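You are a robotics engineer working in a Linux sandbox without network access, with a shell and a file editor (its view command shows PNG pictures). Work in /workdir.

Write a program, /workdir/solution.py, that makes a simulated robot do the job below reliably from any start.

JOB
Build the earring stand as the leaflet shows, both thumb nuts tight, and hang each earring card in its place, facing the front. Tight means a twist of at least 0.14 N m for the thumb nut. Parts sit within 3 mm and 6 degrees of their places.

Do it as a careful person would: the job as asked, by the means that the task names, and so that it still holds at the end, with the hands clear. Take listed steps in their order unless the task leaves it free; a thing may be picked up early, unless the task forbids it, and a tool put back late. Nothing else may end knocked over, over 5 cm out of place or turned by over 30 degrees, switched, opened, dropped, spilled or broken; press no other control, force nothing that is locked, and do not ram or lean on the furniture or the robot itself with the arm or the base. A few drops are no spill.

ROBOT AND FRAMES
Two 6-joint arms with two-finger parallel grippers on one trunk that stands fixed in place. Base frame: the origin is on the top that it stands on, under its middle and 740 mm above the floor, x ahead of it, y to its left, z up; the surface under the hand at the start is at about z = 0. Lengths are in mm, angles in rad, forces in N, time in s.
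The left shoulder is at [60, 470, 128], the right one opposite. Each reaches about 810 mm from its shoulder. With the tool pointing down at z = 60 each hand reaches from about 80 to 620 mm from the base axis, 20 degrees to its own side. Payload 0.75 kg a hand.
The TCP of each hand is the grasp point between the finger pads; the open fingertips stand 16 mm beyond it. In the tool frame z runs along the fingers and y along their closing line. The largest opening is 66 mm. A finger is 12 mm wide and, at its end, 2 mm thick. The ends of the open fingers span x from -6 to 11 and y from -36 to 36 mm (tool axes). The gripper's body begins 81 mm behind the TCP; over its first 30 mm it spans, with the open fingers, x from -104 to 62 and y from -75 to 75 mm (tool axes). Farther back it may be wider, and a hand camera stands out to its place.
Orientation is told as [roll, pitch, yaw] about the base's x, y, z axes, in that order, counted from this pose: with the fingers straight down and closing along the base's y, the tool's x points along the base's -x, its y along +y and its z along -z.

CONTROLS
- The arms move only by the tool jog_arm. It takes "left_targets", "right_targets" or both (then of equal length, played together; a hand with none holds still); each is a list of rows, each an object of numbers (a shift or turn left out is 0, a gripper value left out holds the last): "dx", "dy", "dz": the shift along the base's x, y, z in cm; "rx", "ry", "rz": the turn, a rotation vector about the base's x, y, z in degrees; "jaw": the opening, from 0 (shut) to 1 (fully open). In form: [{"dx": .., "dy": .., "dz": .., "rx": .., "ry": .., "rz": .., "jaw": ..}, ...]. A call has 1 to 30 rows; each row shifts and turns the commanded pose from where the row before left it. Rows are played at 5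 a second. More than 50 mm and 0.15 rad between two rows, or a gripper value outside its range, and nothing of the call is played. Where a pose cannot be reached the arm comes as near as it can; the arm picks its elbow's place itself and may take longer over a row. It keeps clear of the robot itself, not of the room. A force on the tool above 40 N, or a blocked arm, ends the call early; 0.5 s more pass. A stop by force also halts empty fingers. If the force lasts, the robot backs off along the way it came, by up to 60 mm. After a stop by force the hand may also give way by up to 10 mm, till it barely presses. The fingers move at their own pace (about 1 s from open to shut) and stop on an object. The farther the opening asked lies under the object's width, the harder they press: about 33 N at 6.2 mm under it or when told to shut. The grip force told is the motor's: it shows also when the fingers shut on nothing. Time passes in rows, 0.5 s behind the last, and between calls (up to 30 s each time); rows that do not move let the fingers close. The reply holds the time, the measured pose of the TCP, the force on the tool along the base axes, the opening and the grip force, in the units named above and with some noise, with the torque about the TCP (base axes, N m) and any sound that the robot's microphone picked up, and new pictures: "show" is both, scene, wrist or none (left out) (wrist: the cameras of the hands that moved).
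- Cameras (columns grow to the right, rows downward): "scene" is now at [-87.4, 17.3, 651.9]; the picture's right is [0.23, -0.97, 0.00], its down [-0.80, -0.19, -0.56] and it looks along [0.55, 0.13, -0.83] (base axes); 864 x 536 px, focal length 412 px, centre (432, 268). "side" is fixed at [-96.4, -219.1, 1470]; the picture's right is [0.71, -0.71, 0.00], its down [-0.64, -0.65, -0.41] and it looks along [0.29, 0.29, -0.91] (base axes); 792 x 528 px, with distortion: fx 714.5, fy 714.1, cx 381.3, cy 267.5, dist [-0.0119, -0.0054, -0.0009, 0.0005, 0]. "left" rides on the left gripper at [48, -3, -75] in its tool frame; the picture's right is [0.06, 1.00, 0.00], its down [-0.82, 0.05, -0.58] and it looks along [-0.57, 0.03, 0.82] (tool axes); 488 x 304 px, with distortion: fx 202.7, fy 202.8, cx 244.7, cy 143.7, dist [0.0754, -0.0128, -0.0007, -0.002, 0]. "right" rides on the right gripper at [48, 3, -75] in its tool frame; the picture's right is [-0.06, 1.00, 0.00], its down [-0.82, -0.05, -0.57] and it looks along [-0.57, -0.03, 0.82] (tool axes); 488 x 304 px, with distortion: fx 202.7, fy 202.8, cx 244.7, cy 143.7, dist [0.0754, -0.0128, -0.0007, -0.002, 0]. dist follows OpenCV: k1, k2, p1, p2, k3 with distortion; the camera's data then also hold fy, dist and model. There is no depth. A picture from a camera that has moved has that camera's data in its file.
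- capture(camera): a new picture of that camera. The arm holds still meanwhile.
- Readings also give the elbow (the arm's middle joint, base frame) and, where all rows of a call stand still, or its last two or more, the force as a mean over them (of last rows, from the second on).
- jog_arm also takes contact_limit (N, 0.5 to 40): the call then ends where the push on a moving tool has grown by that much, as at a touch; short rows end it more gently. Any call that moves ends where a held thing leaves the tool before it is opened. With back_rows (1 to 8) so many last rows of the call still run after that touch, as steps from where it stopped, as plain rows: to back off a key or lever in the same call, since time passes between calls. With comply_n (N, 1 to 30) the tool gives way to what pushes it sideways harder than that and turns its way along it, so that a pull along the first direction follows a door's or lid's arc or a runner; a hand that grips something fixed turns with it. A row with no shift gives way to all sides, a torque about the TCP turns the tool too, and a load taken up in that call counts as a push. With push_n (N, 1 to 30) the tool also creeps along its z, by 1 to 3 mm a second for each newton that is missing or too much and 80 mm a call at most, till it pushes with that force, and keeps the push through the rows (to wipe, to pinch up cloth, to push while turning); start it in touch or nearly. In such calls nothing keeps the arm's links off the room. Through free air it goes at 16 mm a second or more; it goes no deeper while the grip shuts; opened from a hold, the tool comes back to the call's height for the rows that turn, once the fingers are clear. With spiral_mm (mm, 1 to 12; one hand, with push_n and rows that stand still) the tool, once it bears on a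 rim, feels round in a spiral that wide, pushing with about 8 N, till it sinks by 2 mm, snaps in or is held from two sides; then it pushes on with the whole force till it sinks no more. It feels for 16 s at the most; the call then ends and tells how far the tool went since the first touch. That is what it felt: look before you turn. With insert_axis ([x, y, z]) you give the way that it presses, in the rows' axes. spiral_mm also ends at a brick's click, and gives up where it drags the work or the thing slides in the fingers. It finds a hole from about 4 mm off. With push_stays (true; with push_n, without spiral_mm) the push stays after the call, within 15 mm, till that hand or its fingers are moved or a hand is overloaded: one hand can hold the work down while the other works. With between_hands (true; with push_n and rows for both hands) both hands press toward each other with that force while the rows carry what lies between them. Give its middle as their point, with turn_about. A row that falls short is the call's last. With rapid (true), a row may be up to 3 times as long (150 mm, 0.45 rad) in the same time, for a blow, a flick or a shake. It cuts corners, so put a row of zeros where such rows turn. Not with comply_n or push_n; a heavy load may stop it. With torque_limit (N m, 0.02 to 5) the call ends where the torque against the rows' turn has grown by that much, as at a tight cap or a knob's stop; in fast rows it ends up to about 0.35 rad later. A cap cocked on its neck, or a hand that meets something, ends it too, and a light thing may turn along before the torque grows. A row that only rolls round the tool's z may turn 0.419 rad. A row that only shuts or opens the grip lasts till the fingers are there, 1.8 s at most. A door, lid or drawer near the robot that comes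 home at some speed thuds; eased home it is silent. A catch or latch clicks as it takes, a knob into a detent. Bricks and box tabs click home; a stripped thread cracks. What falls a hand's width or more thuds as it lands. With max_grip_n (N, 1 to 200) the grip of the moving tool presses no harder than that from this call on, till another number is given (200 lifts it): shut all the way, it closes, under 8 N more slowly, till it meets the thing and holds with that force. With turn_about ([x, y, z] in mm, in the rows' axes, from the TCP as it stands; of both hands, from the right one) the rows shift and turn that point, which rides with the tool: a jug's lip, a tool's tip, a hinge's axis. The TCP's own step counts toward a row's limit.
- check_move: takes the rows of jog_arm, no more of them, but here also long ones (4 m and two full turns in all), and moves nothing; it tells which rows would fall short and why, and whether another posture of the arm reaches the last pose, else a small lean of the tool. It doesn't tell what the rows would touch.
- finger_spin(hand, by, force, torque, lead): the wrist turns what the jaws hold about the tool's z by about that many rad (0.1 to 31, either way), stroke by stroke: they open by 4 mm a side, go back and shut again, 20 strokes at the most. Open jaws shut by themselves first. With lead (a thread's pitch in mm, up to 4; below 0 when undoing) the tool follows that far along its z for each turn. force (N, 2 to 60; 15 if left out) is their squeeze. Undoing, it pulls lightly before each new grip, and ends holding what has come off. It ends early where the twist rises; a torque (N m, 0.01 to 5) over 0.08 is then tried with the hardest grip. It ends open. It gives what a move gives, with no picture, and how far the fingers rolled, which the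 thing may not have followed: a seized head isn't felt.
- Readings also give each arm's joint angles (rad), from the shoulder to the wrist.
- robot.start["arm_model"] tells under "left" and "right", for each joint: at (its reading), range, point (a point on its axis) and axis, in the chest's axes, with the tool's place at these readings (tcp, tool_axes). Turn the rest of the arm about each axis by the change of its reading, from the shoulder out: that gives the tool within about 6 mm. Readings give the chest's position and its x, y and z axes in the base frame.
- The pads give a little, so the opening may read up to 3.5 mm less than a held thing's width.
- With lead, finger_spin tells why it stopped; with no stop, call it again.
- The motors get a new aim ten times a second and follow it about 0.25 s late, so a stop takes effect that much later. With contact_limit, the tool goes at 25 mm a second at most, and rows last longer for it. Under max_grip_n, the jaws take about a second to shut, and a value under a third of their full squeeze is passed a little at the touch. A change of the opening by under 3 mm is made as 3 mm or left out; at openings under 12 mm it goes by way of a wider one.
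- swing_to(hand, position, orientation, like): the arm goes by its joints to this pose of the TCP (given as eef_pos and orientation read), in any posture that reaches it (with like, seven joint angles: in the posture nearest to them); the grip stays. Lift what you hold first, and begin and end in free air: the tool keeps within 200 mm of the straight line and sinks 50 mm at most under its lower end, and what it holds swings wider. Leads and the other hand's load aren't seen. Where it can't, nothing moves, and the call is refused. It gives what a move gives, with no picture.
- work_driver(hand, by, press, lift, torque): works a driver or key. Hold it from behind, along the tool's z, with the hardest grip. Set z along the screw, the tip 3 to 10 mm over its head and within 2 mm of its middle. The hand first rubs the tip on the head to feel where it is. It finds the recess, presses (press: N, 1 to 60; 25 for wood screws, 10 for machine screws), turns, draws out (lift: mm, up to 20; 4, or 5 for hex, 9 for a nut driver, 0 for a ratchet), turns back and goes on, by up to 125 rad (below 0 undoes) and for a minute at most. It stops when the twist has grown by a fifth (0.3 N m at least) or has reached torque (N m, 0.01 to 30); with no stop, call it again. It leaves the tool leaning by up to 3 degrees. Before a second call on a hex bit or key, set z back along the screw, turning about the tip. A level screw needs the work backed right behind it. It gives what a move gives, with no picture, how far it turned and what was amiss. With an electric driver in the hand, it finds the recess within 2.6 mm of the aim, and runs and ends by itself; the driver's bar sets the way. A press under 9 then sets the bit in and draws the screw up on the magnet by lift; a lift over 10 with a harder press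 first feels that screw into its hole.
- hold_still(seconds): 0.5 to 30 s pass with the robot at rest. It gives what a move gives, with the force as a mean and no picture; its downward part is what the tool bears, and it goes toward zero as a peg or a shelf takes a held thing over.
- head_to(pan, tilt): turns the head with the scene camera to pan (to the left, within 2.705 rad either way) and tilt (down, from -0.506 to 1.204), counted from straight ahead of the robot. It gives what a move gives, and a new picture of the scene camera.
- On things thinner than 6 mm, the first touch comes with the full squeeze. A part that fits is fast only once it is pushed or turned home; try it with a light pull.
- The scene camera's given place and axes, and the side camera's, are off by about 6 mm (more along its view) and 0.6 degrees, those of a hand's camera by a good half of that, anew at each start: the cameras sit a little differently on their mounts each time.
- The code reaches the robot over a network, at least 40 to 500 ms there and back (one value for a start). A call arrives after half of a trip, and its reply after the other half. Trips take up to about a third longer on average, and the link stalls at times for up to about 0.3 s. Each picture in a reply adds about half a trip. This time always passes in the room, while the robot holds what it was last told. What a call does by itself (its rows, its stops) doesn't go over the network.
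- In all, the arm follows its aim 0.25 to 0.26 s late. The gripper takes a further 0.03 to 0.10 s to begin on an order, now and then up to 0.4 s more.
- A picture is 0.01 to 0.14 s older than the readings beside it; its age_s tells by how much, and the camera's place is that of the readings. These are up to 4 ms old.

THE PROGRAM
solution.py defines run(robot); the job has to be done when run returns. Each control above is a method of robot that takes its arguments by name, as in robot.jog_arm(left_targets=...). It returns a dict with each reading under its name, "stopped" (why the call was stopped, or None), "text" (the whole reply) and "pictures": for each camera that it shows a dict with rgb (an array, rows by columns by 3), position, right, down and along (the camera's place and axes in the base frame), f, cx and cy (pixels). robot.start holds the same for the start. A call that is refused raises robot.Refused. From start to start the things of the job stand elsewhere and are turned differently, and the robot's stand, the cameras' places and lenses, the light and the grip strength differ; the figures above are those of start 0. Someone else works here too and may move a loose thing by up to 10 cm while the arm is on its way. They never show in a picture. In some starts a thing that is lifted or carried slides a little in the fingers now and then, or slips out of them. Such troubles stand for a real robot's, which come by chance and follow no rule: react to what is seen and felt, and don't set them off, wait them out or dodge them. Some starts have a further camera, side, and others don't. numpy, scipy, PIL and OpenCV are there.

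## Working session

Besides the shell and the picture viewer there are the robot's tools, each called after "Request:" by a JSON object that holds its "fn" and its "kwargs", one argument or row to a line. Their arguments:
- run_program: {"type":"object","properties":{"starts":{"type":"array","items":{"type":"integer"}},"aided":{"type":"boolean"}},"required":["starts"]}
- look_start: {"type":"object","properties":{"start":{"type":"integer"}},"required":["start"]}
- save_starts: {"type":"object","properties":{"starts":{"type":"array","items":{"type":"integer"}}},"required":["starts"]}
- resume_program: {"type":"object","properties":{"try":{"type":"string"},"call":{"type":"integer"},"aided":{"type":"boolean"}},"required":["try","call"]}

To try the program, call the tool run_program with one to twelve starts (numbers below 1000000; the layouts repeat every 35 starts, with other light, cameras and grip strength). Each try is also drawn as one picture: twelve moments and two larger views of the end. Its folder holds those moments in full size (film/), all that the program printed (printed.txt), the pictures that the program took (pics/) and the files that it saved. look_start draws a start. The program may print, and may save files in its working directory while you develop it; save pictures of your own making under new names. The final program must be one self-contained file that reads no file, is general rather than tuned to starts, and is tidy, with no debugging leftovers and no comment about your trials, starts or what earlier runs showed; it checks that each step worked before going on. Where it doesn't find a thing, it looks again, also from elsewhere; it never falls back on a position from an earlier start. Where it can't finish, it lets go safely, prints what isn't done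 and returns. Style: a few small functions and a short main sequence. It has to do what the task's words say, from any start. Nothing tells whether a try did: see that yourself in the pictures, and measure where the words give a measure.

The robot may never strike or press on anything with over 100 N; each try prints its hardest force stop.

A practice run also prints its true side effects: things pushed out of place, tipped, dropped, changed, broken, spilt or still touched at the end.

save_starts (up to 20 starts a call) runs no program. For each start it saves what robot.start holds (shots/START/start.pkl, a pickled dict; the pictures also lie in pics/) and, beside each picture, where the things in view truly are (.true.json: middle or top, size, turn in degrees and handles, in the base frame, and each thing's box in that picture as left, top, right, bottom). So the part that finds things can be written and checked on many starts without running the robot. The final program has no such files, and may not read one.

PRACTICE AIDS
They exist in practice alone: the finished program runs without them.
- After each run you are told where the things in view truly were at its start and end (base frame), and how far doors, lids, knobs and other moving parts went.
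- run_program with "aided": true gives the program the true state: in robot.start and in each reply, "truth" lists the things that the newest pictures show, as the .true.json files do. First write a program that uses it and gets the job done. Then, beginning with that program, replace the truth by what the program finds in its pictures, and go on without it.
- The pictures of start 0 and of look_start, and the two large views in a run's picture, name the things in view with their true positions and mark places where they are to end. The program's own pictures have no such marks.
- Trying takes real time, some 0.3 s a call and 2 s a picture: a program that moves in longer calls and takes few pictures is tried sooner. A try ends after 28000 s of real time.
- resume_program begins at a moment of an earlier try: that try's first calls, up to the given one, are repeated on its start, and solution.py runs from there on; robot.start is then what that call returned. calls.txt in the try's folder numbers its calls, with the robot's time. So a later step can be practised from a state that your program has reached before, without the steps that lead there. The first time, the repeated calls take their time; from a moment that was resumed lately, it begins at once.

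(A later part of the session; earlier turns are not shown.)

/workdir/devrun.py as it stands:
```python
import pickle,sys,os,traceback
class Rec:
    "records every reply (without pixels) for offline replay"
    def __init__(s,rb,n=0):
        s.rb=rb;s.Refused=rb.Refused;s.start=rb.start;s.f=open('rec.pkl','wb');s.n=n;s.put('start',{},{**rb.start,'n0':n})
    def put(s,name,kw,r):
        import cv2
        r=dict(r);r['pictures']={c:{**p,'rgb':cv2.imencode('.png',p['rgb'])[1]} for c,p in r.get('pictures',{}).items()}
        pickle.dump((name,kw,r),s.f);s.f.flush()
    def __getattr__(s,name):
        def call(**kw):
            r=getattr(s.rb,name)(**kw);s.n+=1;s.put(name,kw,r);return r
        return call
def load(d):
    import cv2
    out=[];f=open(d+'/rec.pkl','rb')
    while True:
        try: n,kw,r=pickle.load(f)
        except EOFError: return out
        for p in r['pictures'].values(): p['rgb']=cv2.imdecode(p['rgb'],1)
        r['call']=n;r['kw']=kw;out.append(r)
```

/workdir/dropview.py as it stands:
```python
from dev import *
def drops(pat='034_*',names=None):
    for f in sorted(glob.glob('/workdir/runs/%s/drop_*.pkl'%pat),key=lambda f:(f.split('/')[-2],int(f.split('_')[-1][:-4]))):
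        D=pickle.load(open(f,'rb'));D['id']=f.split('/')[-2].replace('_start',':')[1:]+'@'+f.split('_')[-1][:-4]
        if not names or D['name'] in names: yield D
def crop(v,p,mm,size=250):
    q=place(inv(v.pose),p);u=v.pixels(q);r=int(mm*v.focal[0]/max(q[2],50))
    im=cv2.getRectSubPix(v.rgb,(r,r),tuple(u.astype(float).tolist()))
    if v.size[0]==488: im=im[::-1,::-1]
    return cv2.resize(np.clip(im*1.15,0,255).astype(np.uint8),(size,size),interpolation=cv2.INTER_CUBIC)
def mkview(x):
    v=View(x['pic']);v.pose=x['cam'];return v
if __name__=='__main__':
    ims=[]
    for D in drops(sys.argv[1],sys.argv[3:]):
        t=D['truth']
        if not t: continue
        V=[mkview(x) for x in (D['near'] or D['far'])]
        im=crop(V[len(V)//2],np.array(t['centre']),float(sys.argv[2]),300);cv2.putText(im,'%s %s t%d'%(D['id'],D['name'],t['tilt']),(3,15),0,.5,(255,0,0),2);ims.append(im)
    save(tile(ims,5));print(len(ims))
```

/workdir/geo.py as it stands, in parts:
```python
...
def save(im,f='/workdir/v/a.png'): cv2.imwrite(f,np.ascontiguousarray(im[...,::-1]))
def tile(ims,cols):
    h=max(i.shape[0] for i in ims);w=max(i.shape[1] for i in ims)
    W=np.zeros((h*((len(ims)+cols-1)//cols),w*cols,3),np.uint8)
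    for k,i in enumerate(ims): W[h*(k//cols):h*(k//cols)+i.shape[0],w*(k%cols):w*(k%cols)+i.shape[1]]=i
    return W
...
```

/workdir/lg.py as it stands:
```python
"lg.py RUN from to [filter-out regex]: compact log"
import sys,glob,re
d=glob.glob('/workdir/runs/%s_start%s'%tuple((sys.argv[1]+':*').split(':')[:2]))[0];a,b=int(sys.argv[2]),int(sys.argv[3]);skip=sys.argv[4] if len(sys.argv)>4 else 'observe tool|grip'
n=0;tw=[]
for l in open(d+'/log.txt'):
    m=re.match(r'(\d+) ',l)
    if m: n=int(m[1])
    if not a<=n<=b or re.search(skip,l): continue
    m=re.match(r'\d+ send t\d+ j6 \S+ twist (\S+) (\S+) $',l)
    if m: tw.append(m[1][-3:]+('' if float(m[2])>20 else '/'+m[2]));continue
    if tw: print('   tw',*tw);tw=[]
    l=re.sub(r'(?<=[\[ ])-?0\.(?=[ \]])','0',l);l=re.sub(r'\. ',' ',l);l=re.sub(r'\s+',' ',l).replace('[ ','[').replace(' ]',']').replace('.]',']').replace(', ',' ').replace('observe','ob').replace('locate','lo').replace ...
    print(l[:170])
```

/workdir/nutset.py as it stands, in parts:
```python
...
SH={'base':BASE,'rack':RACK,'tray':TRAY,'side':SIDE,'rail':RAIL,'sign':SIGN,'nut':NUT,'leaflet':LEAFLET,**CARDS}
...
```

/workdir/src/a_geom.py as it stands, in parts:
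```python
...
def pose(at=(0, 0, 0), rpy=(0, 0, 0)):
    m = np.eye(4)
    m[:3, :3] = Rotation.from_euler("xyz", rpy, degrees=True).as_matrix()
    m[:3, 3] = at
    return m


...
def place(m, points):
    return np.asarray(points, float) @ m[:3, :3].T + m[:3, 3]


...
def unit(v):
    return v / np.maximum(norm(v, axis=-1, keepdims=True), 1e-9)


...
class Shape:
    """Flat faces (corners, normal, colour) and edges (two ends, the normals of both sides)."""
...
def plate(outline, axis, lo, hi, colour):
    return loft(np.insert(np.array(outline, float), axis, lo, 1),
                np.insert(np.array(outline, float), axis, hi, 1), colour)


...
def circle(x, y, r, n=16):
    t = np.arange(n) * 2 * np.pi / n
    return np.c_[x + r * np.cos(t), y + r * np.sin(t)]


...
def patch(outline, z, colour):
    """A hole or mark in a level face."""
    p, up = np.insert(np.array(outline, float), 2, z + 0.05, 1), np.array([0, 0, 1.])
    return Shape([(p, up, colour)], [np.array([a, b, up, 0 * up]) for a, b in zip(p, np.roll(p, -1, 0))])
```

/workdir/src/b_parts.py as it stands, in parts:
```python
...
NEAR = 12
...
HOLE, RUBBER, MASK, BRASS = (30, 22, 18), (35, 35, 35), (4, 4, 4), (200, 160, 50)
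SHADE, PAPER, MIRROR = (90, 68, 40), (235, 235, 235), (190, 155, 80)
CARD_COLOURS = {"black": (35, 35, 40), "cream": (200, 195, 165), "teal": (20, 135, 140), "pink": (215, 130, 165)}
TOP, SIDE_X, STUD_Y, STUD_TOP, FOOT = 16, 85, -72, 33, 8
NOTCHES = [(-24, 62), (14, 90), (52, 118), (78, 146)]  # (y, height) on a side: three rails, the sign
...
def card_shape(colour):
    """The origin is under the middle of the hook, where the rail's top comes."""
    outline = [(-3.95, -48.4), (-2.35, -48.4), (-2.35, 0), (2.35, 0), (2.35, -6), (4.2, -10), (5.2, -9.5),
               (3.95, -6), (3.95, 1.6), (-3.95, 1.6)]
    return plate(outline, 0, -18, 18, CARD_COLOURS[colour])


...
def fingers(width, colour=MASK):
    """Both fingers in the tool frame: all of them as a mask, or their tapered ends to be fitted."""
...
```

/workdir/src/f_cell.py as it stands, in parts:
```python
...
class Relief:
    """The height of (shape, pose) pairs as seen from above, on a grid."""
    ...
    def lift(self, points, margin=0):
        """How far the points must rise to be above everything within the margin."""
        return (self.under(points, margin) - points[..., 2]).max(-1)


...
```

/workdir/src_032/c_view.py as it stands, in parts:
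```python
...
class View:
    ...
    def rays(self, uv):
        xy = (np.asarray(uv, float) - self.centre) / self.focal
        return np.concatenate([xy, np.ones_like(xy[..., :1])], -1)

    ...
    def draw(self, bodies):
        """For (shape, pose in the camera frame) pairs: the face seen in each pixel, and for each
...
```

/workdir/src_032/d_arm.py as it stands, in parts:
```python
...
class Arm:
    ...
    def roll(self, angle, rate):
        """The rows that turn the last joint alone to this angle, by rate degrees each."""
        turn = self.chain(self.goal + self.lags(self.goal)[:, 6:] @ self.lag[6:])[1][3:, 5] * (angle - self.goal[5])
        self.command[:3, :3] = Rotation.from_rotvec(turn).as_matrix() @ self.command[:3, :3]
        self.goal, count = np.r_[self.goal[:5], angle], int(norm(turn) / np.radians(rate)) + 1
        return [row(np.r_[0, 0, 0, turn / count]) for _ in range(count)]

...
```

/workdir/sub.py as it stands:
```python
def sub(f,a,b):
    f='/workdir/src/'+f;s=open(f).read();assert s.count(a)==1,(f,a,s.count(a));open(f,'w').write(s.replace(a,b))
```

View /workdir/v/a.png

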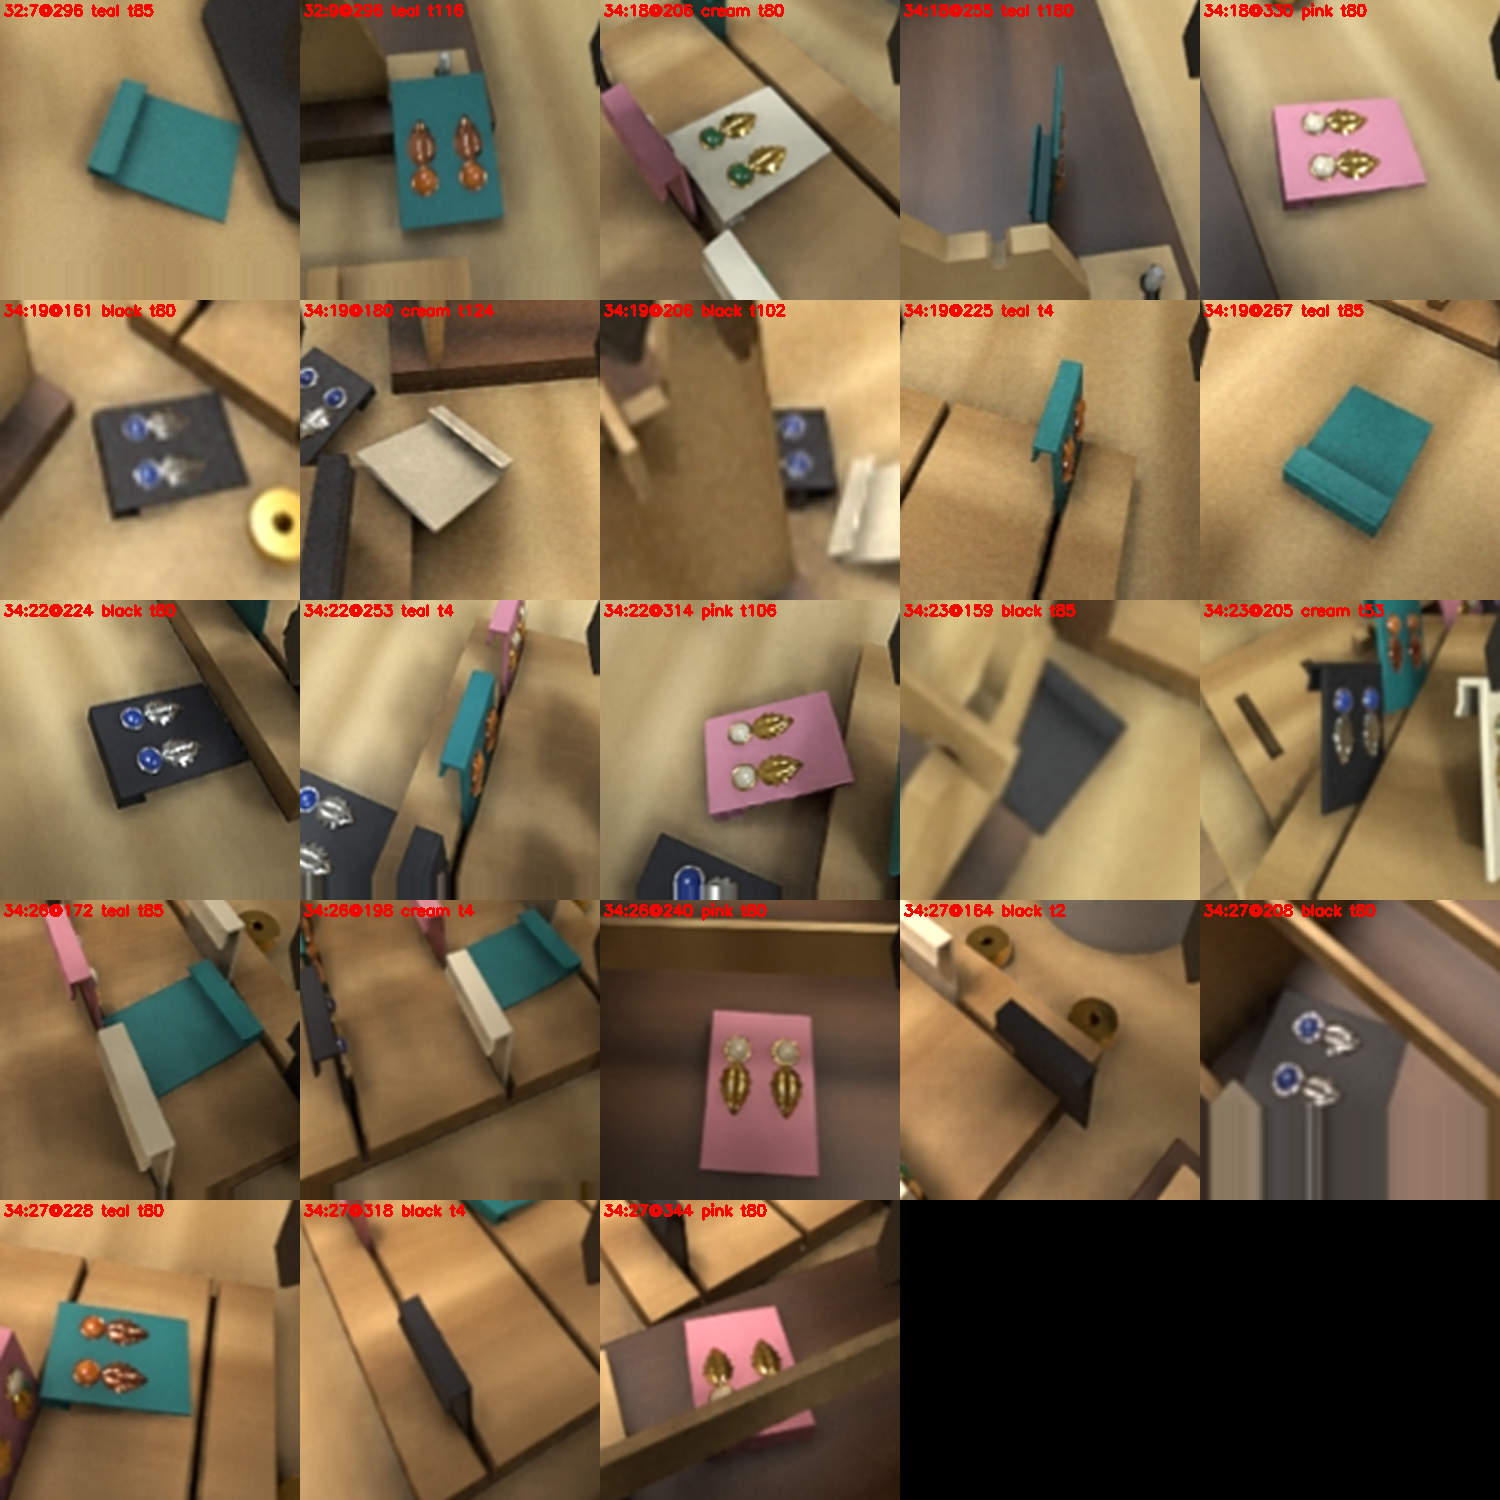

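```bash
cd /workdir; python3 lg.py 034:23 160 190 'observe tool|observe rack' | tail -32; python3 lg.py 034:19 215 226 | tail -14; grep -n "STEP 17" runs/034_start19/log.txt;  python3 lg.py 034:19 325 345 | head -30
```

```text
171 t407 r14 [244 112 217] err [-1 -1.1 1] [-0.2 0.1 0.1] F [0.3 -0.2 0.8] w 66.1 
172 ob stand 0.61 [-1.1 -0.3 0.4] [-0.1 0.3 -0.1] 
172 ob tray 0.59 [0.3 -0.4 0.3] [0 0 0.1] 
172 STEP 10 fit_card 
173 t412 r14 [145 -42 82] err [-0.4 -0.5 -0.6] [-0.2 0.1 0.3] F [0.2 -0.6 1.7] w 26.1 
174 ob tray 0.47 [-0.6 1.2 2.4] [-1.3 -0.2 -0.7] 
174 ob tray 0.56 [-0.9 2.7 3.6] [-2.3 -0.3 -1] 
174 ob tray 0.56 [-1.1 2.7 3.6] [-2.3 -0.3 -1] 
174 lo cream tray True 0.65/55 [0.1 -0.7 0.1 0.8 0 -0.1] 
175 t414 r2 [143 -45 72] err [0.1 -1.2 1] [-0.3 0.1 -0.1] F [0.6 0.5 0.3] w 26.1 
176 t416 r2 [143 -44 61] err [0.3 -0.5 0.6] [-0.4 0 0.1] F [0.2 0.7 0.7] w 26.1 
177 grip (0,) 8.1 25.0 
178 t420 r5 [142 -43 69] err [0 0.8 -7.2] [0.7 0 -0.1] F [0.9 -0.4 -4.4] w 8.1 
179 TRUE base moved [15 13 0] 
179 send t426 j6 -139 twist 0.04 7.8 stopped in row 28 (left hand): the force on the tool passed its limit at 45 
179 TROUBLE 10 a move was cut short: stopped in row 28 (left hand): the force on the tool passed its limit at 45 N (the readings are from after the stop); the commanded p
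180 t429 r5 [329 158 249] err [1 0.5 10.1] [-0.5 -0.8 0.2] F [-1.1 1.1 -5.1] w 7.5 
182 t438 r22 [185 647 281] err [0.7 0 12.7] [1.8 1.8 0.1] F [-0.4 -1.2 -0.1] w 7.5 
stand False 
rack False 
tray False 
185 t454 r22 [343 170 178] err [-1.7 0.1 11.4] [-1.6 -0.8 0.4] F [-0.1 0.6 0.8] w 7.5 
186 ob stand 0.12 [0 0 0] [0 0 0] 
186 ob stand 0.12 [0 0 0] [0 0 0] 
186 ob stand 0.15 [0 0 0] [0 0 0] 
186 TROUBLE 10 the stand is not where it was 
187 t457 r4 [343 169 217] err [-1.2 -0.9 8.7] [-1 -0.9 -0.5] F [0.9 0.0 -1.2] w 7.5 
189 t467 r21 [188 642 274] err [-1.4 -0.2 4.5] [0.6 0.8 -0.4] F [-1.4 -1.0 -1.7] w 7.5 
stand False 
rack False 
tray False 
190 STEP 11 fit_card 
218 ob tray 0.47 [0 0 0] [0 0 0] 
218 STEP 12 fit_card 
219 t470 r20 [125 -95 85] err [-0.4 -1.1 2.4] [-0.4 -0.1 0.1] F [0.9 -5.1 1.2] w 26.0 
220 ob tray 0.48 [1.2 -1.1 0.3] [0.1 -0.1 0.1] 
220 ob tray 0.48 [1.3 -1.5 0.2] [0.3 0 0.1] 
220 ob tray 0.48 [1.3 -1.3 0.2] [0.2 0 0.1] 
220 lo teal tray False 0.42/53 [0 0 0 0 0 0] 
221 t472 r2 [126 -93 70] err [-0.9 -0.2 -2.3] [0.3 0 -0.1] F [1.7 -5.8 -0.3] w 26.0 
222 t473 r1 [126 -93 71] err [-0.6 -0.3 -1] [0 0.2 0] F [0.3 -4.8 0.3] w 26.0 
223 t474 r2 [127 -93 62] err [0.1 0.2 -0.1] [0.1 0 0.2] F [-0.2 -0.5 0.7] w 26.0 
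225 send t477 j6 -15 twist -0.02 0.0 stopped in row 5 (left hand): the held thing left the tool; the commanded p 
225 TROUBLE 12 a move was cut short: stopped in row 5 (left hand): the held thing left the tool; the commanded pose is now the measured one 
226 t478 r3 [127 -94 98] err [0 -0.1 -0.8] [0.2 0 0] F [-0.1 6.0 -0.9] w 0.0 
225 DROP teal True ([125.0 -94.0 31.0] 4 [5.0 56.0]) 
447:317 STEP 17 fit_card
325 t681 r6 [239 -93 77] err [-0.1 0.1 -2.9] [0.4 0 -0.1] F [-0.6 0.6 -1.4] w 7.1 
326 t686 r23 [327 199 115] err [1.8 -1.4 0.1] [0.1 0.1 0.2] F [0.8 0.2 1.1] w 7.1 
327 ob stand 0.66 [-1.1 0.6 -0.9] [-0.2 0 0.4] 
327 lo pink tool True 0.35/22 [1.9 -0.1 -4.2 -0.3 21.8 0.1] 
328 t689 r5 [330 200 106] err [2.3 1.9 1.9] [-0.2 -0.8 0.1] F [-1.6 1.6 6.0] w 7.1 
329 t690 r1 [330 199 106] err [1.7 1.1 1.9] [-0.1 -0.2 0.3] F [0.2 2.8 5.2] w 7.1 
330 t691 r1 [328 199 105] err [0.6 1.3 0.8] [-0.1 0.2 0] F [0.6 0.3 7.0] w 7.1 
331 t693 r7 [328 197 95] err [0.2 2.7 5.3] [-0.2 0.2 0.5] F [-0.3 3.0 14.0] w 7.4 
332 t695 r4 [327 203 108] err [-1.2 0.1 -3.4] [0.4 0.2 0] F [1.0 -1.2 -1.0] w 7.4 
333 ob stand 0.67 [0.9 -0.5 -1.5] [-0.5 0.1 0.1] 
333 lo pink tool True 0.29/29 [0.7 -0.1 -0.4 -0.7 22.2 0.6] 
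334 t698 r5 [330 199 99] err [0.3 2 2.4] [0 0.2 0.1] F [-3.5 3.4 6.6] w 7.4 
335 t699 r1 [330 199 99] err [0.5 1.7 2.4] [-0.1 0.2 0.2] F [-3.8 5.3 8.6] w 7.4 
336 t700 r1 [331 198 99] err [1.2 1 2] [-0.1 0 0.1] F [-4.3 5.2 11.0] w 7.4 
337 t702 r7 [329 197 89] err [-0.1 3.1 6.6] [0.2 0.4 0.3] F [-2.9 4.2 15.0] w 7.4 
338 t704 r4 [329 202 98] err [-0.3 0.4 -5.7] [0.3 0.1 0.1] F [2.4 -1.4 -1.3] w 7.4 
339 ob stand 0.68 [1.5 -1.2 -0.8] [-0.4 0.2 -0.1] 
339 lo pink tool True 0.34/38 [-1.2 0.1 0.3 -0.8 0 0.3] 
340 t705 r1 [330 199 92] err [0 1.5 -4.1] [0.4 0.2 0.4] F [-2.9 1.5 -0.1] w 7.4 
341 t706 r1 [330 198 94] err [-0.1 1.1 -1.9] [0.1 0.3 -0.1] F [-0.2 0.6 -1.9] w 7.4 
342 t708 r1 [330 197 94] err [-0.2 0.2 -1.5] [0.2 0.1 0] F [0.2 1.6 -1.3] w 7.4 
343 t710 r6 [330 196 87] err [-0.1 1.9 4.8] [0.3 0.3 0.3] F [0.5 2.1 10.5] w 7.4 
344 t711 r4 [329 203 98] err [-1.4 0.6 -4.5] [0.3 0.4 0.2] F [2.8 -2.8 -0.1] w 7.4 
345 ob stand 0.69 [0.2 0 0.1] [-0.1 0.1 0.3] 
345 lo pink tool True 0.35/39 [0.3 0 -1.5 -0.2 1.2 0.1] 
```

```bash
cd /workdir; python3 ov.py 034:19 220 327 345 c=2 s=2; cp v/a.png v/b.png;  python3 ov.py 034:23 174 c=2 s=2; python3 -c "
import cv2,numpy as np
a=cv2.imread('v/b.png');b=cv2.imread('v/a.png')[:608,:976];a[608:,976:]=b;cv2.imwrite('v/a.png',cv2.resize(a,None,fx=.8,fy=.8,interpolation=cv2.INTER_AREA))"; grep -h "locate .* tool" runs/03[124]*/log.txt | awk '{split($6,a,"/"); k=$3; n[k]++; s[k]+=a[1]; if(a[1]<0.45) l[k]++} END{for(k in n) print k,n[k],s[k]/n[k],l[k]}'
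```

```text
side 82 0.663049 8
nut 21 0.843333 
cream 63 0.558571 21
pink 67 0.464776 27
black 67 0.616567 6
teal 77 0.716753 1
```

View /workdir/v/a.png

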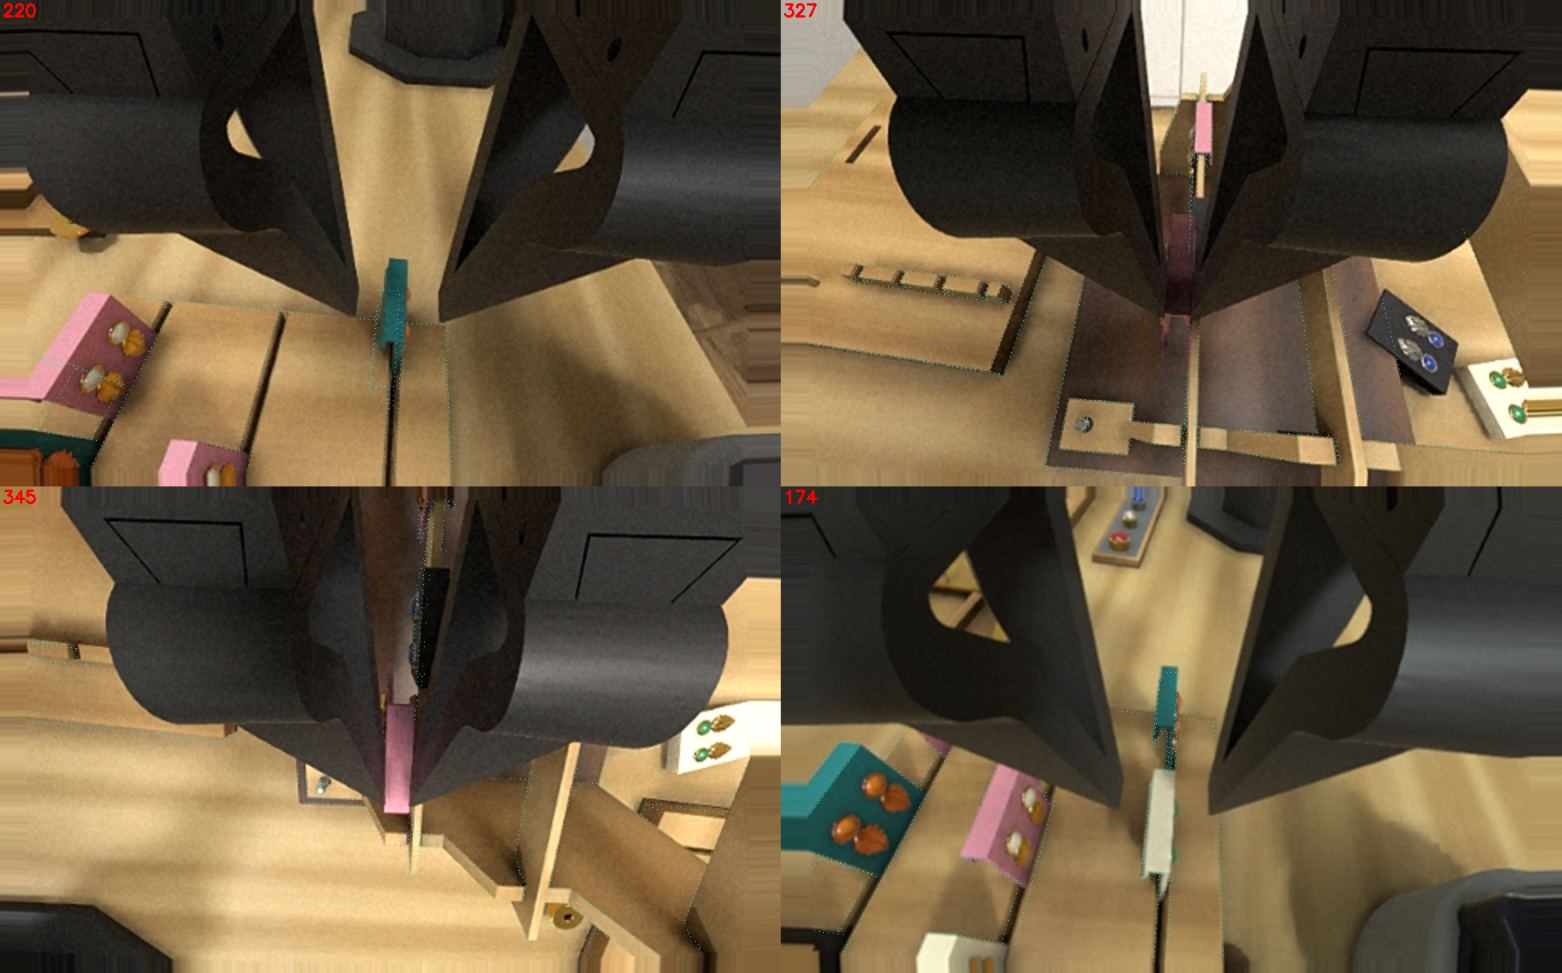

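```bash
cd /workdir
python3 - <<'E'
from dropview import *
ims=[]
for D in drops('034_*',['pink','black','cream','teal']):
    if D['id'] in('34:18@330','34:22@224','34:18@206','34:27@228'):
        for x in D['near']: ims.append(crop(mkview(x),np.array(D['truth']['centre']),75,330))
save(tile(ims,4))
E
```

```text
(no output)
```

View /workdir/v/a.png

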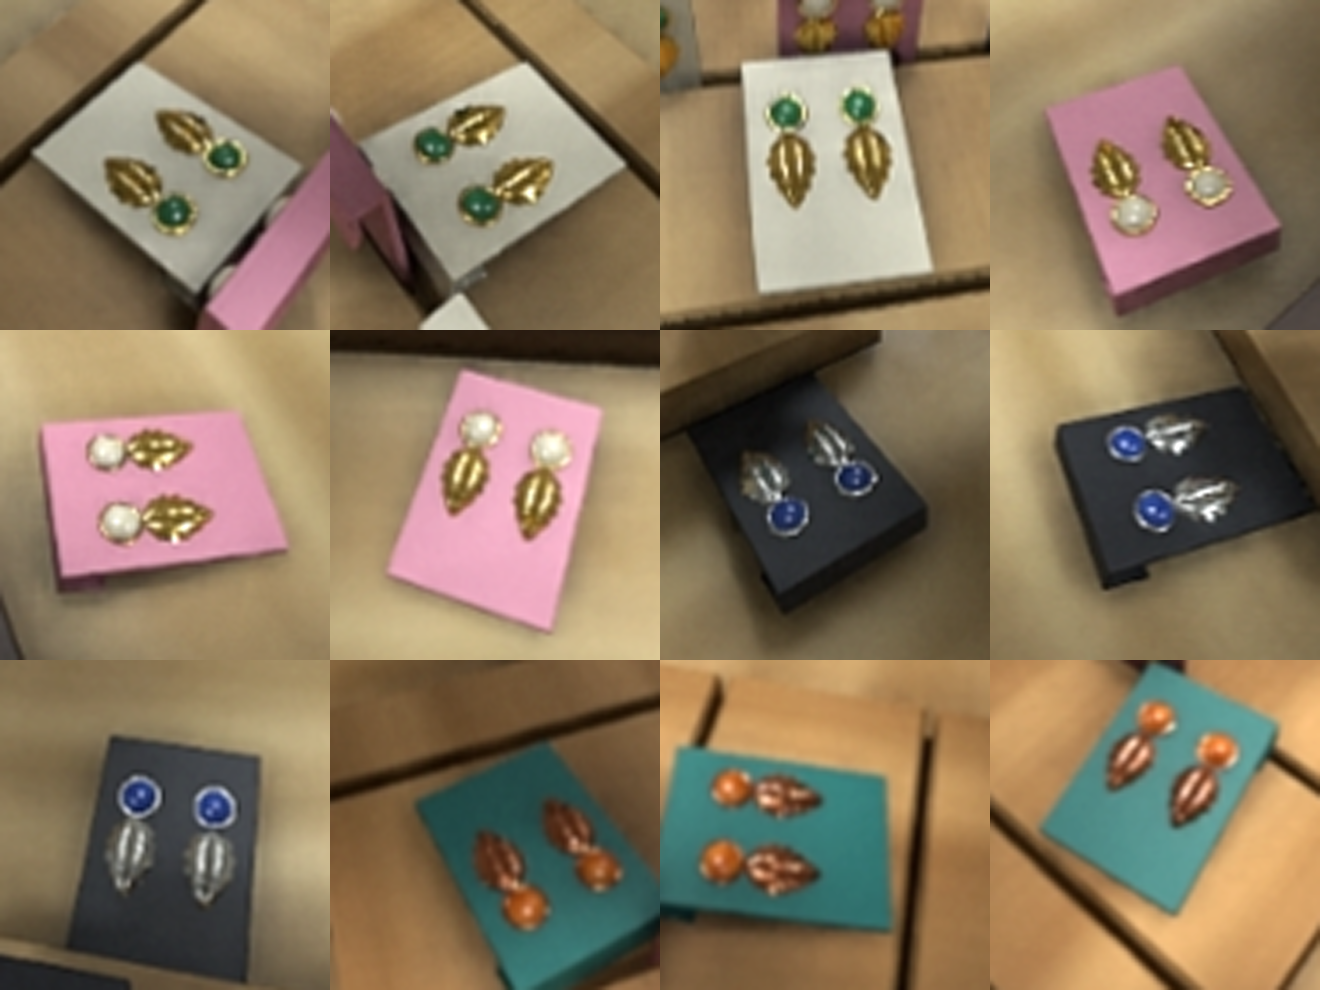

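```bash
cd /workdir; python3 - <<'E'
from sub import sub
sub('b_parts.py','''    return plate(outline, 0, -18, 18, CARD_COLOURS[colour])
''','''    paper, stone, leaf = CARD_COLOURS[colour]
    earrings = Shape()
    for x in (-8.3, 8.3):
        earrings += patch(circle(x, -9.8, 4.4, 8), 5.2, stone)
        earrings += patch([(x, -14.5), (x - 4.3, -18), (x - 4.3, -24), (x, -31), (x + 4.3, -24), (x + 4.3, -18)], 5, leaf)
    return plate(outline, 0, -18, 18, paper) + earrings.at(pose(rpy=(90, 0, 0)))
''')
sub('b_parts.py','''CARD_COLOURS = {"black": (35, 35, 40), "cream": (200, 195, 165), "teal": (20, 135, 140), "pink": (215, 130, 165)}
''','''CARD_COLOURS = {"black": ((35, 35, 40), (60, 75, 150), (125, 120, 110)),  # the card, its stones and its leaves
                "cream": ((200, 195, 165), (75, 115, 60), (135, 105, 40)),
                "teal": ((20, 135, 140), (210, 120, 60), (150, 85, 50)),
                "pink": ((215, 130, 165), (215, 200, 160), (145, 110, 40))}
''')
E
cat > src/n_search.py <<'E'


# ---------------------------------------------------------------- a part that has fallen

class Sight:
    """A hand picture, with maps of the edges in it that the known bodies do not explain."""

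    def __init__(self, view, bodies):
        self.view, self.bodies, self.to_view = view, bodies, inv(view.pose)
        face, _, planes, colours = view.draw(bodies)
        self.near = (planes[face] * view.rays(np.moveaxis(np.indices(view.size).T, -1, -1))).sum(-1).astype(np.float32)
        look = np.c_[unit(planes), colours].astype(np.float32)[face]
        known = cv2.morphologyEx(look, cv2.MORPH_GRADIENT, np.ones((5, 5))).max(-1) > 0.15
        free = (view.valid & ~known & (colours[face, 0] > np.log(MASK[0] + 18.5))).astype(np.float32)
        strength, angle = gradients(view, 0.06)
        self.maps = {}
        for blur in (4, 2, 1):
            maps = [cv2.dilate(strength * free * np.cos(angle - turn) ** 8, np.ones((blur // 2 * 2 + 1,) * 2))
                    for turn in np.arange(8, dtype=np.float32) * np.float32(np.pi / 8)]
            self.maps[blur] = np.array([cv2.GaussianBlur(m - (cv2.blur(m, (31, 31)) + 0.1) * free, (0, 0), blur * 0.8) for m in maps])

    def evidence(self, poses, points, directions, blur):
        """For each pose, how well edge points with these directions lie on unexplained edges."""
        m = (self.to_view @ poses).astype(np.float32)
        x, y, z = np.moveaxis(m[:, :3, :3] @ points.T + m[:, :3, 3:], 1, 0)
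        dx, dy, dz = np.moveaxis(m[:, :3, :3] @ directions.T, 1, 0)
        near = 1 / np.maximum(z, NEAR)
        x, y = x * near, y * near
        kind = np.rint(np.arctan2(dx - x * dz, y * dz - dy) * (8 / np.pi)).astype(int) % 8
        u, v = (np.clip(a * f + c + 0.5, 0, n - 1).astype(int)
                for a, f, c, n in zip((x, y), self.view.focal, self.view.centre, self.view.size))
        return (self.maps[blur][kind, v, u] * (self.near[v, u] < near * 1.02)).mean(1)


def gradients(view, faint):
    level = cv2.GaussianBlur(np.log(view.light), (0, 0), 0.7)
    gx, gy = (cv2.Sobel(level, cv2.CV_32F, *order) / 4 for order in ((1, 0), (0, 1)))
    k = (gx ** 2 + gy ** 2).argmax(2)[..., None]
    gx, gy = (np.take_along_axis(g, k, 2)[..., 0] for g in (gx, gy))
    size = gx ** 2 + gy ** 2
    return size / (size + faint ** 2), np.arctan2(gy, gx)


def many(turns, shifts):
    poses = np.tile(np.eye(4), (len(shifts), 1, 1))
    poses[:, :3, :3], poses[:, :3, 3] = turns.as_matrix(), shifts
    return poses


def creases(shape, count):
    """Points spread evenly over a shape's sharp edges, with their directions."""
    e = np.array([edge for edge in shape.edges if edge[2] @ edge[3] < 0.87])
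    lengths = np.cumsum(norm(e[:, 1] - e[:, 0], axis=1))
    at = np.interp((np.arange(count) + 0.5) / count * lengths[-1], np.r_[0, lengths], np.arange(len(e) + 1))
    e = e[at.astype(int)]
    return (e[:, 0] + (at % 1)[:, None] * (e[:, 1] - e[:, 0])).astype(np.float32), unit(e[:, 1] - e[:, 0]).astype(np.float32)


def likely_poses(shape, sights, reliefs, centre, reach, count=150000):
    """Tries random poses in which a shape lies on what is under it, and improves the best ones step by step."""
    rng, low, high = np.random.default_rng(0), shape.points.min(0), shape.points.max(0)
    middle, size = pose((low + high) / 2), high - low
    points, directions = creases(shape.at(inv(middle)), 60)

    def marks(poses, blur):
        return np.concatenate([sum(sight.evidence(some, points, directions, blur) for sight in sights)
                               for some in np.array_split(poses, len(poses) // 2000 + 1)])

    def sinking(poses, relief):
        return relief.lift(np.moveaxis(poses[:, :3, :3] @ points.T + poses[:, :3, 3:], 1, 2))

    lying = Rotation.from_euler("xy", [(0, 90), (90, 0), (0, 0), (0, -90), (-90, 0), (180, 0)], degrees=True)
    turns = lying[rng.choice(6, count, p=np.tile(size ** -0.7, 2) / 2 / (size ** -0.7).sum())]
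    tilts = rng.normal(size=(count, 3)) * rng.choice([0.03, 0.15, 0.45], (count, 1))
    turns = Rotation.from_rotvec(tilts) * Rotation.from_euler("z", rng.uniform(0, 2 * np.pi, (count, 1))) * turns
    poses = many(turns, np.c_[centre[:2] + rng.normal(size=(count, 2)) * reach / 2, np.zeros(count)])
    for some, relief in zip(np.array_split(poses, len(reliefs)), reliefs):
        some[:, 2, 3] += sinking(some, relief)
    poses = poses[np.argsort(-marks(poses, 4))]
    levers = np.hypot(np.roll(size, 1), np.roll(size, 2)) / 2
    for keep, blur, rounds in ((500, 4, 3), (150, 4, 4), (60, 2, 8), (25, 1, 12)):
        poses = poses[:keep]
        for _ in range(rounds):
            steps = rng.normal(size=(keep * 60, 6)) * rng.choice([0.3, 1, 2.5], (keep * 60, 1)) * blur
            steps *= rng.choice([0, 1, 1], steps.shape)
            steps[::60] = 0
            tries = np.repeat(poses, 60, 0) @ many(Rotation.from_rotvec(steps[:, 3:] / levers), steps[:, :3] * (size / 60 + 0.6))
            found = (marks(tries, blur) - 0.1 * np.maximum(sinking(tries, reliefs[0]) - 2, 0)).reshape(keep, 60)
            poses = tries[np.arange(keep) * 60 + found.argmax(1)]
        poses = poses[np.argsort(-found.max(1))]
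    return poses @ inv(middle), np.sort(found.max(1))[::-1]
E
cat > t31.py <<'E'
from dropview import *
from nutset import SH
def setup(D,which='far'):
    S=[]
    for x in D[which]:
        v=mkview(x);S.append(Sight(v,[(fingers(x['w']),inv(v.pose)@x['tool'])]+[(SH[k],inv(v.pose)@m) for k,f,m in x['parts']]))
    parts=D[which][-1]['parts']
    R=[Relief([(SH[k],m) for k,f,m in parts if k in ('base','rack','tray')]),Relief([(SH[k],m) for k,f,m in parts])]
    back=D['stop']+unit(D['start']-D['stop'])*min(norm(D['start']-D['stop']),110)
    return S,R,back
def mid(sh): return (sh.points.min(0)+sh.points.max(0))/2
def one(D):
    if not D['far']: return D['id'],None,None
    S,R,back=setup(D);sh=SH[D['name']];t0=time.time()
    P,sc=likely_poses(sh,S,R,back,200);t=D['truth']
    e=[norm(place(m,mid(sh))-t['centre']) for m in P] if t else [0]
    k=int(np.argmin(np.array(e)>6))
    print(D['id'],D['name'],len(S),'%.0fs'%(time.time()-t0),'err %.0f'%e[0],'score %.2f'%sc[0],'tilt %.0f'%np.degrees(np.arccos(P[0][2,2])),t and t['tilt'],'| first good',k if min(e)<=6 else None,'%.2f'%sc[k],flush=True)
    return D['id'],P,sc
if __name__=='__main__':
    from multiprocessing import Pool
    cv2.setNumThreads(1)
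    Ds=[D for D in drops('03[24]_*',sys.argv[1:]) if D['id'] not in('34:20@74','34:23@205')]
    with Pool(2) as p: out=p.map(one,Ds,1)
    pickle.dump({a:(b,c) for a,b,c in out},open('found.pkl','wb'))
E
OMP_NUM_THREADS=1 OPENBLAS_NUM_THREADS=1 python3 t31.py
```

```text
32:7@296 teal 4 3s err 382 score 0.37 tilt 89 85 | first good None 0.37
32:12@29 side 4 4s err 265 score 0.17 tilt 114 30 | first good None 0.17
34:16@53 nut 4 3s err 0 score 2.05 tilt 9 None | first good 0 2.05
34:16@33 nut 4 4s err 0 score 0.77 tilt 30 None | first good 0 0.77
34:17@45 nut 4 3s err 0 score 1.24 tilt 7 None | first good 0 1.24
34:16@71 side 4 4s err 4 score 0.62 tilt 91 92 | first good 0 0.62
34:17@65 nut 4 3s err 0 score 2.04 tilt 6 None | first good 0 2.04
34:17@86 rail 4 3s err 43 score 0.52 tilt 93 0 | first good None 0.52
34:17@115 rail 4 3s err 43 score 0.55 tilt 84 4 | first good None 0.55
34:17@143 rail 4 3s err 88 score 0.74 tilt 8 90 | first good None 0.74
34:18@51 nut 4 3s err 0 score 1.88 tilt 172 None | first good 0 1.88
34:17@171 sign 4 3s err 72 score 0.43 tilt 57 0 | first good None 0.43
34:18@73 rail 4 3s err 12 score 0.67 tilt 173 90 | first good None 0.67
34:18@141 sign 4 3s err 3 score 1.02 tilt 92 90 | first good 0 1.02
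34:18@206 cream 4 3s err 344 score 0.48 tilt 108 80 | first good None 0.48
34:18@255 teal 4 3s err 112 score 0.64 tilt 146 180 | first good None 0.64
34:18@330 pink 4 3s err 2 score 1.19 tilt 77 80 | first good 0 1.19
34:19@49 nut 4 3s err 0 score 0.38 tilt 121 None | first good 0 0.38
34:19@161 black 4 3s err 7 score 1.12 tilt 80 80 | first good None 1.12
34:19@180 cream 4 3s err 66 score 1.01 tilt 76 124 | first good None 1.01
34:19@206 black 4 3s err 113 score 0.36 tilt 76 102 | first good None 0.36
34:19@225 teal 4 3s err 10 score 0.75 tilt 19 4 | first good None 0.75
34:19@267 teal 4 3s err 5 score 1.09 tilt 76 85 | first good 0 1.09
34:20@34 nut 4 3s err 0 score 1.36 tilt 22 None | first good 0 1.36
34:20@56 nut 4 3s err 0 score 1.86 tilt 5 None | first good 0 1.86
34:21@45 nut 4 3s err 0 score 2.14 tilt 170 None | first good 0 2.14
34:21@66 nut 4 3s err 0 score 1.83 tilt 175 None | first good 0 1.83
34:21@88 rail 4 3s err 4 score 1.12 tilt 171 0 | first good 0 1.12
34:21@116 rail 4 3s err 61 score 1.09 tilt 165 0 | first good None 1.09
34:21@144 rail 4 3s err 8 score 0.76 tilt 163 0 | first good 6 0.68
34:21@172 sign 4 3s err 123 score 0.45 tilt 30 90 | first good None 0.45
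34:22@57 nut 4 3s err 0 score 1.98 tilt 7 None | first good 0 1.98
34:22@103 rail 4 3s err 7 score 0.62 tilt 174 0 | first good None 0.62
34:22@155 sign 4 3s err 8 score 0.84 tilt 76 74 | first good 6 0.72
34:22@224 black 4 3s err 7 score 1.00 tilt 80 80 | first good 23 0.76
34:22@253 teal 4 3s err 10 score 0.54 tilt 91 4 | first good None 0.54
34:22@314 pink 4 3s err 63 score 0.53 tilt 18 106 | first good None 0.53
34:23@47 nut 4 3s err 0 score 1.87 tilt 17 None | first good 0 1.87
34:23@159 black 4 3s err 251 score 0.79 tilt 75 85 | first good None 0.79
34:24@31 nut 4 3s err 0 score 1.16 tilt 144 None | first good 0 1.16
34:24@52 nut 4 3s err 0 score 1.66 tilt 179 None | first good 0 1.66
34:24@70 side 4 4s err 143 score 0.34 tilt 8 89 | first good None 0.34
34:25@47 nut 4 3s err 0 score 1.30 tilt 140 None | first good 0 1.30
34:25@68 nut 4 3s err 0 score 2.14 tilt 153 None | first good 0 2.14
34:25@90 rail 4 3s err 22 score 0.82 tilt 85 0 | first good None 0.82
34:25@118 rail 4 3s err 8 score 0.99 tilt 72 63 | first good None 0.99
34:25@146 rail 4 3s err 7 score 0.83 tilt 90 90 | first good None 0.83
34:25@174 sign 4 3s err 8 score 0.80 tilt 75 76 | first good None 0.80
34:26@46 nut 4 3s err 0 score 1.59 tilt 157 None | first good 0 1.59
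34:26@107 rail 4 3s err 15 score 0.86 tilt 1 0 | first good None 0.86
34:26@135 sign 4 3s err 10 score 0.76 tilt 2 0 | first good None 0.76
34:26@172 teal 4 3s err 207 score 0.50 tilt 156 85 | first good None 0.50
34:26@198 cream 4 3s err 166 score 0.50 tilt 156 4 | first good None 0.50
34:26@240 pink 4 3s err 73 score 0.52 tilt 149 80 | first good None 0.52
34:27@53 nut 4 3s err 0 score 2.12 tilt 167 None | first good 0 2.12
34:27@164 black 4 3s err 12 score 0.64 tilt 21 2 | first good 14 0.49
34:27@208 black 4 3s err 196 score 0.50 tilt 96 80 | first good None 0.50
34:27@228 teal 4 3s err 114 score 0.72 tilt 20 80 | first good None 0.72
34:27@318 black 4 3s err 13 score 0.80 tilt 17 4 | first good None 0.80
34:27@344 pink 4 3s err 58 score 0.83 tilt 89 80 | first good None 0.83
```

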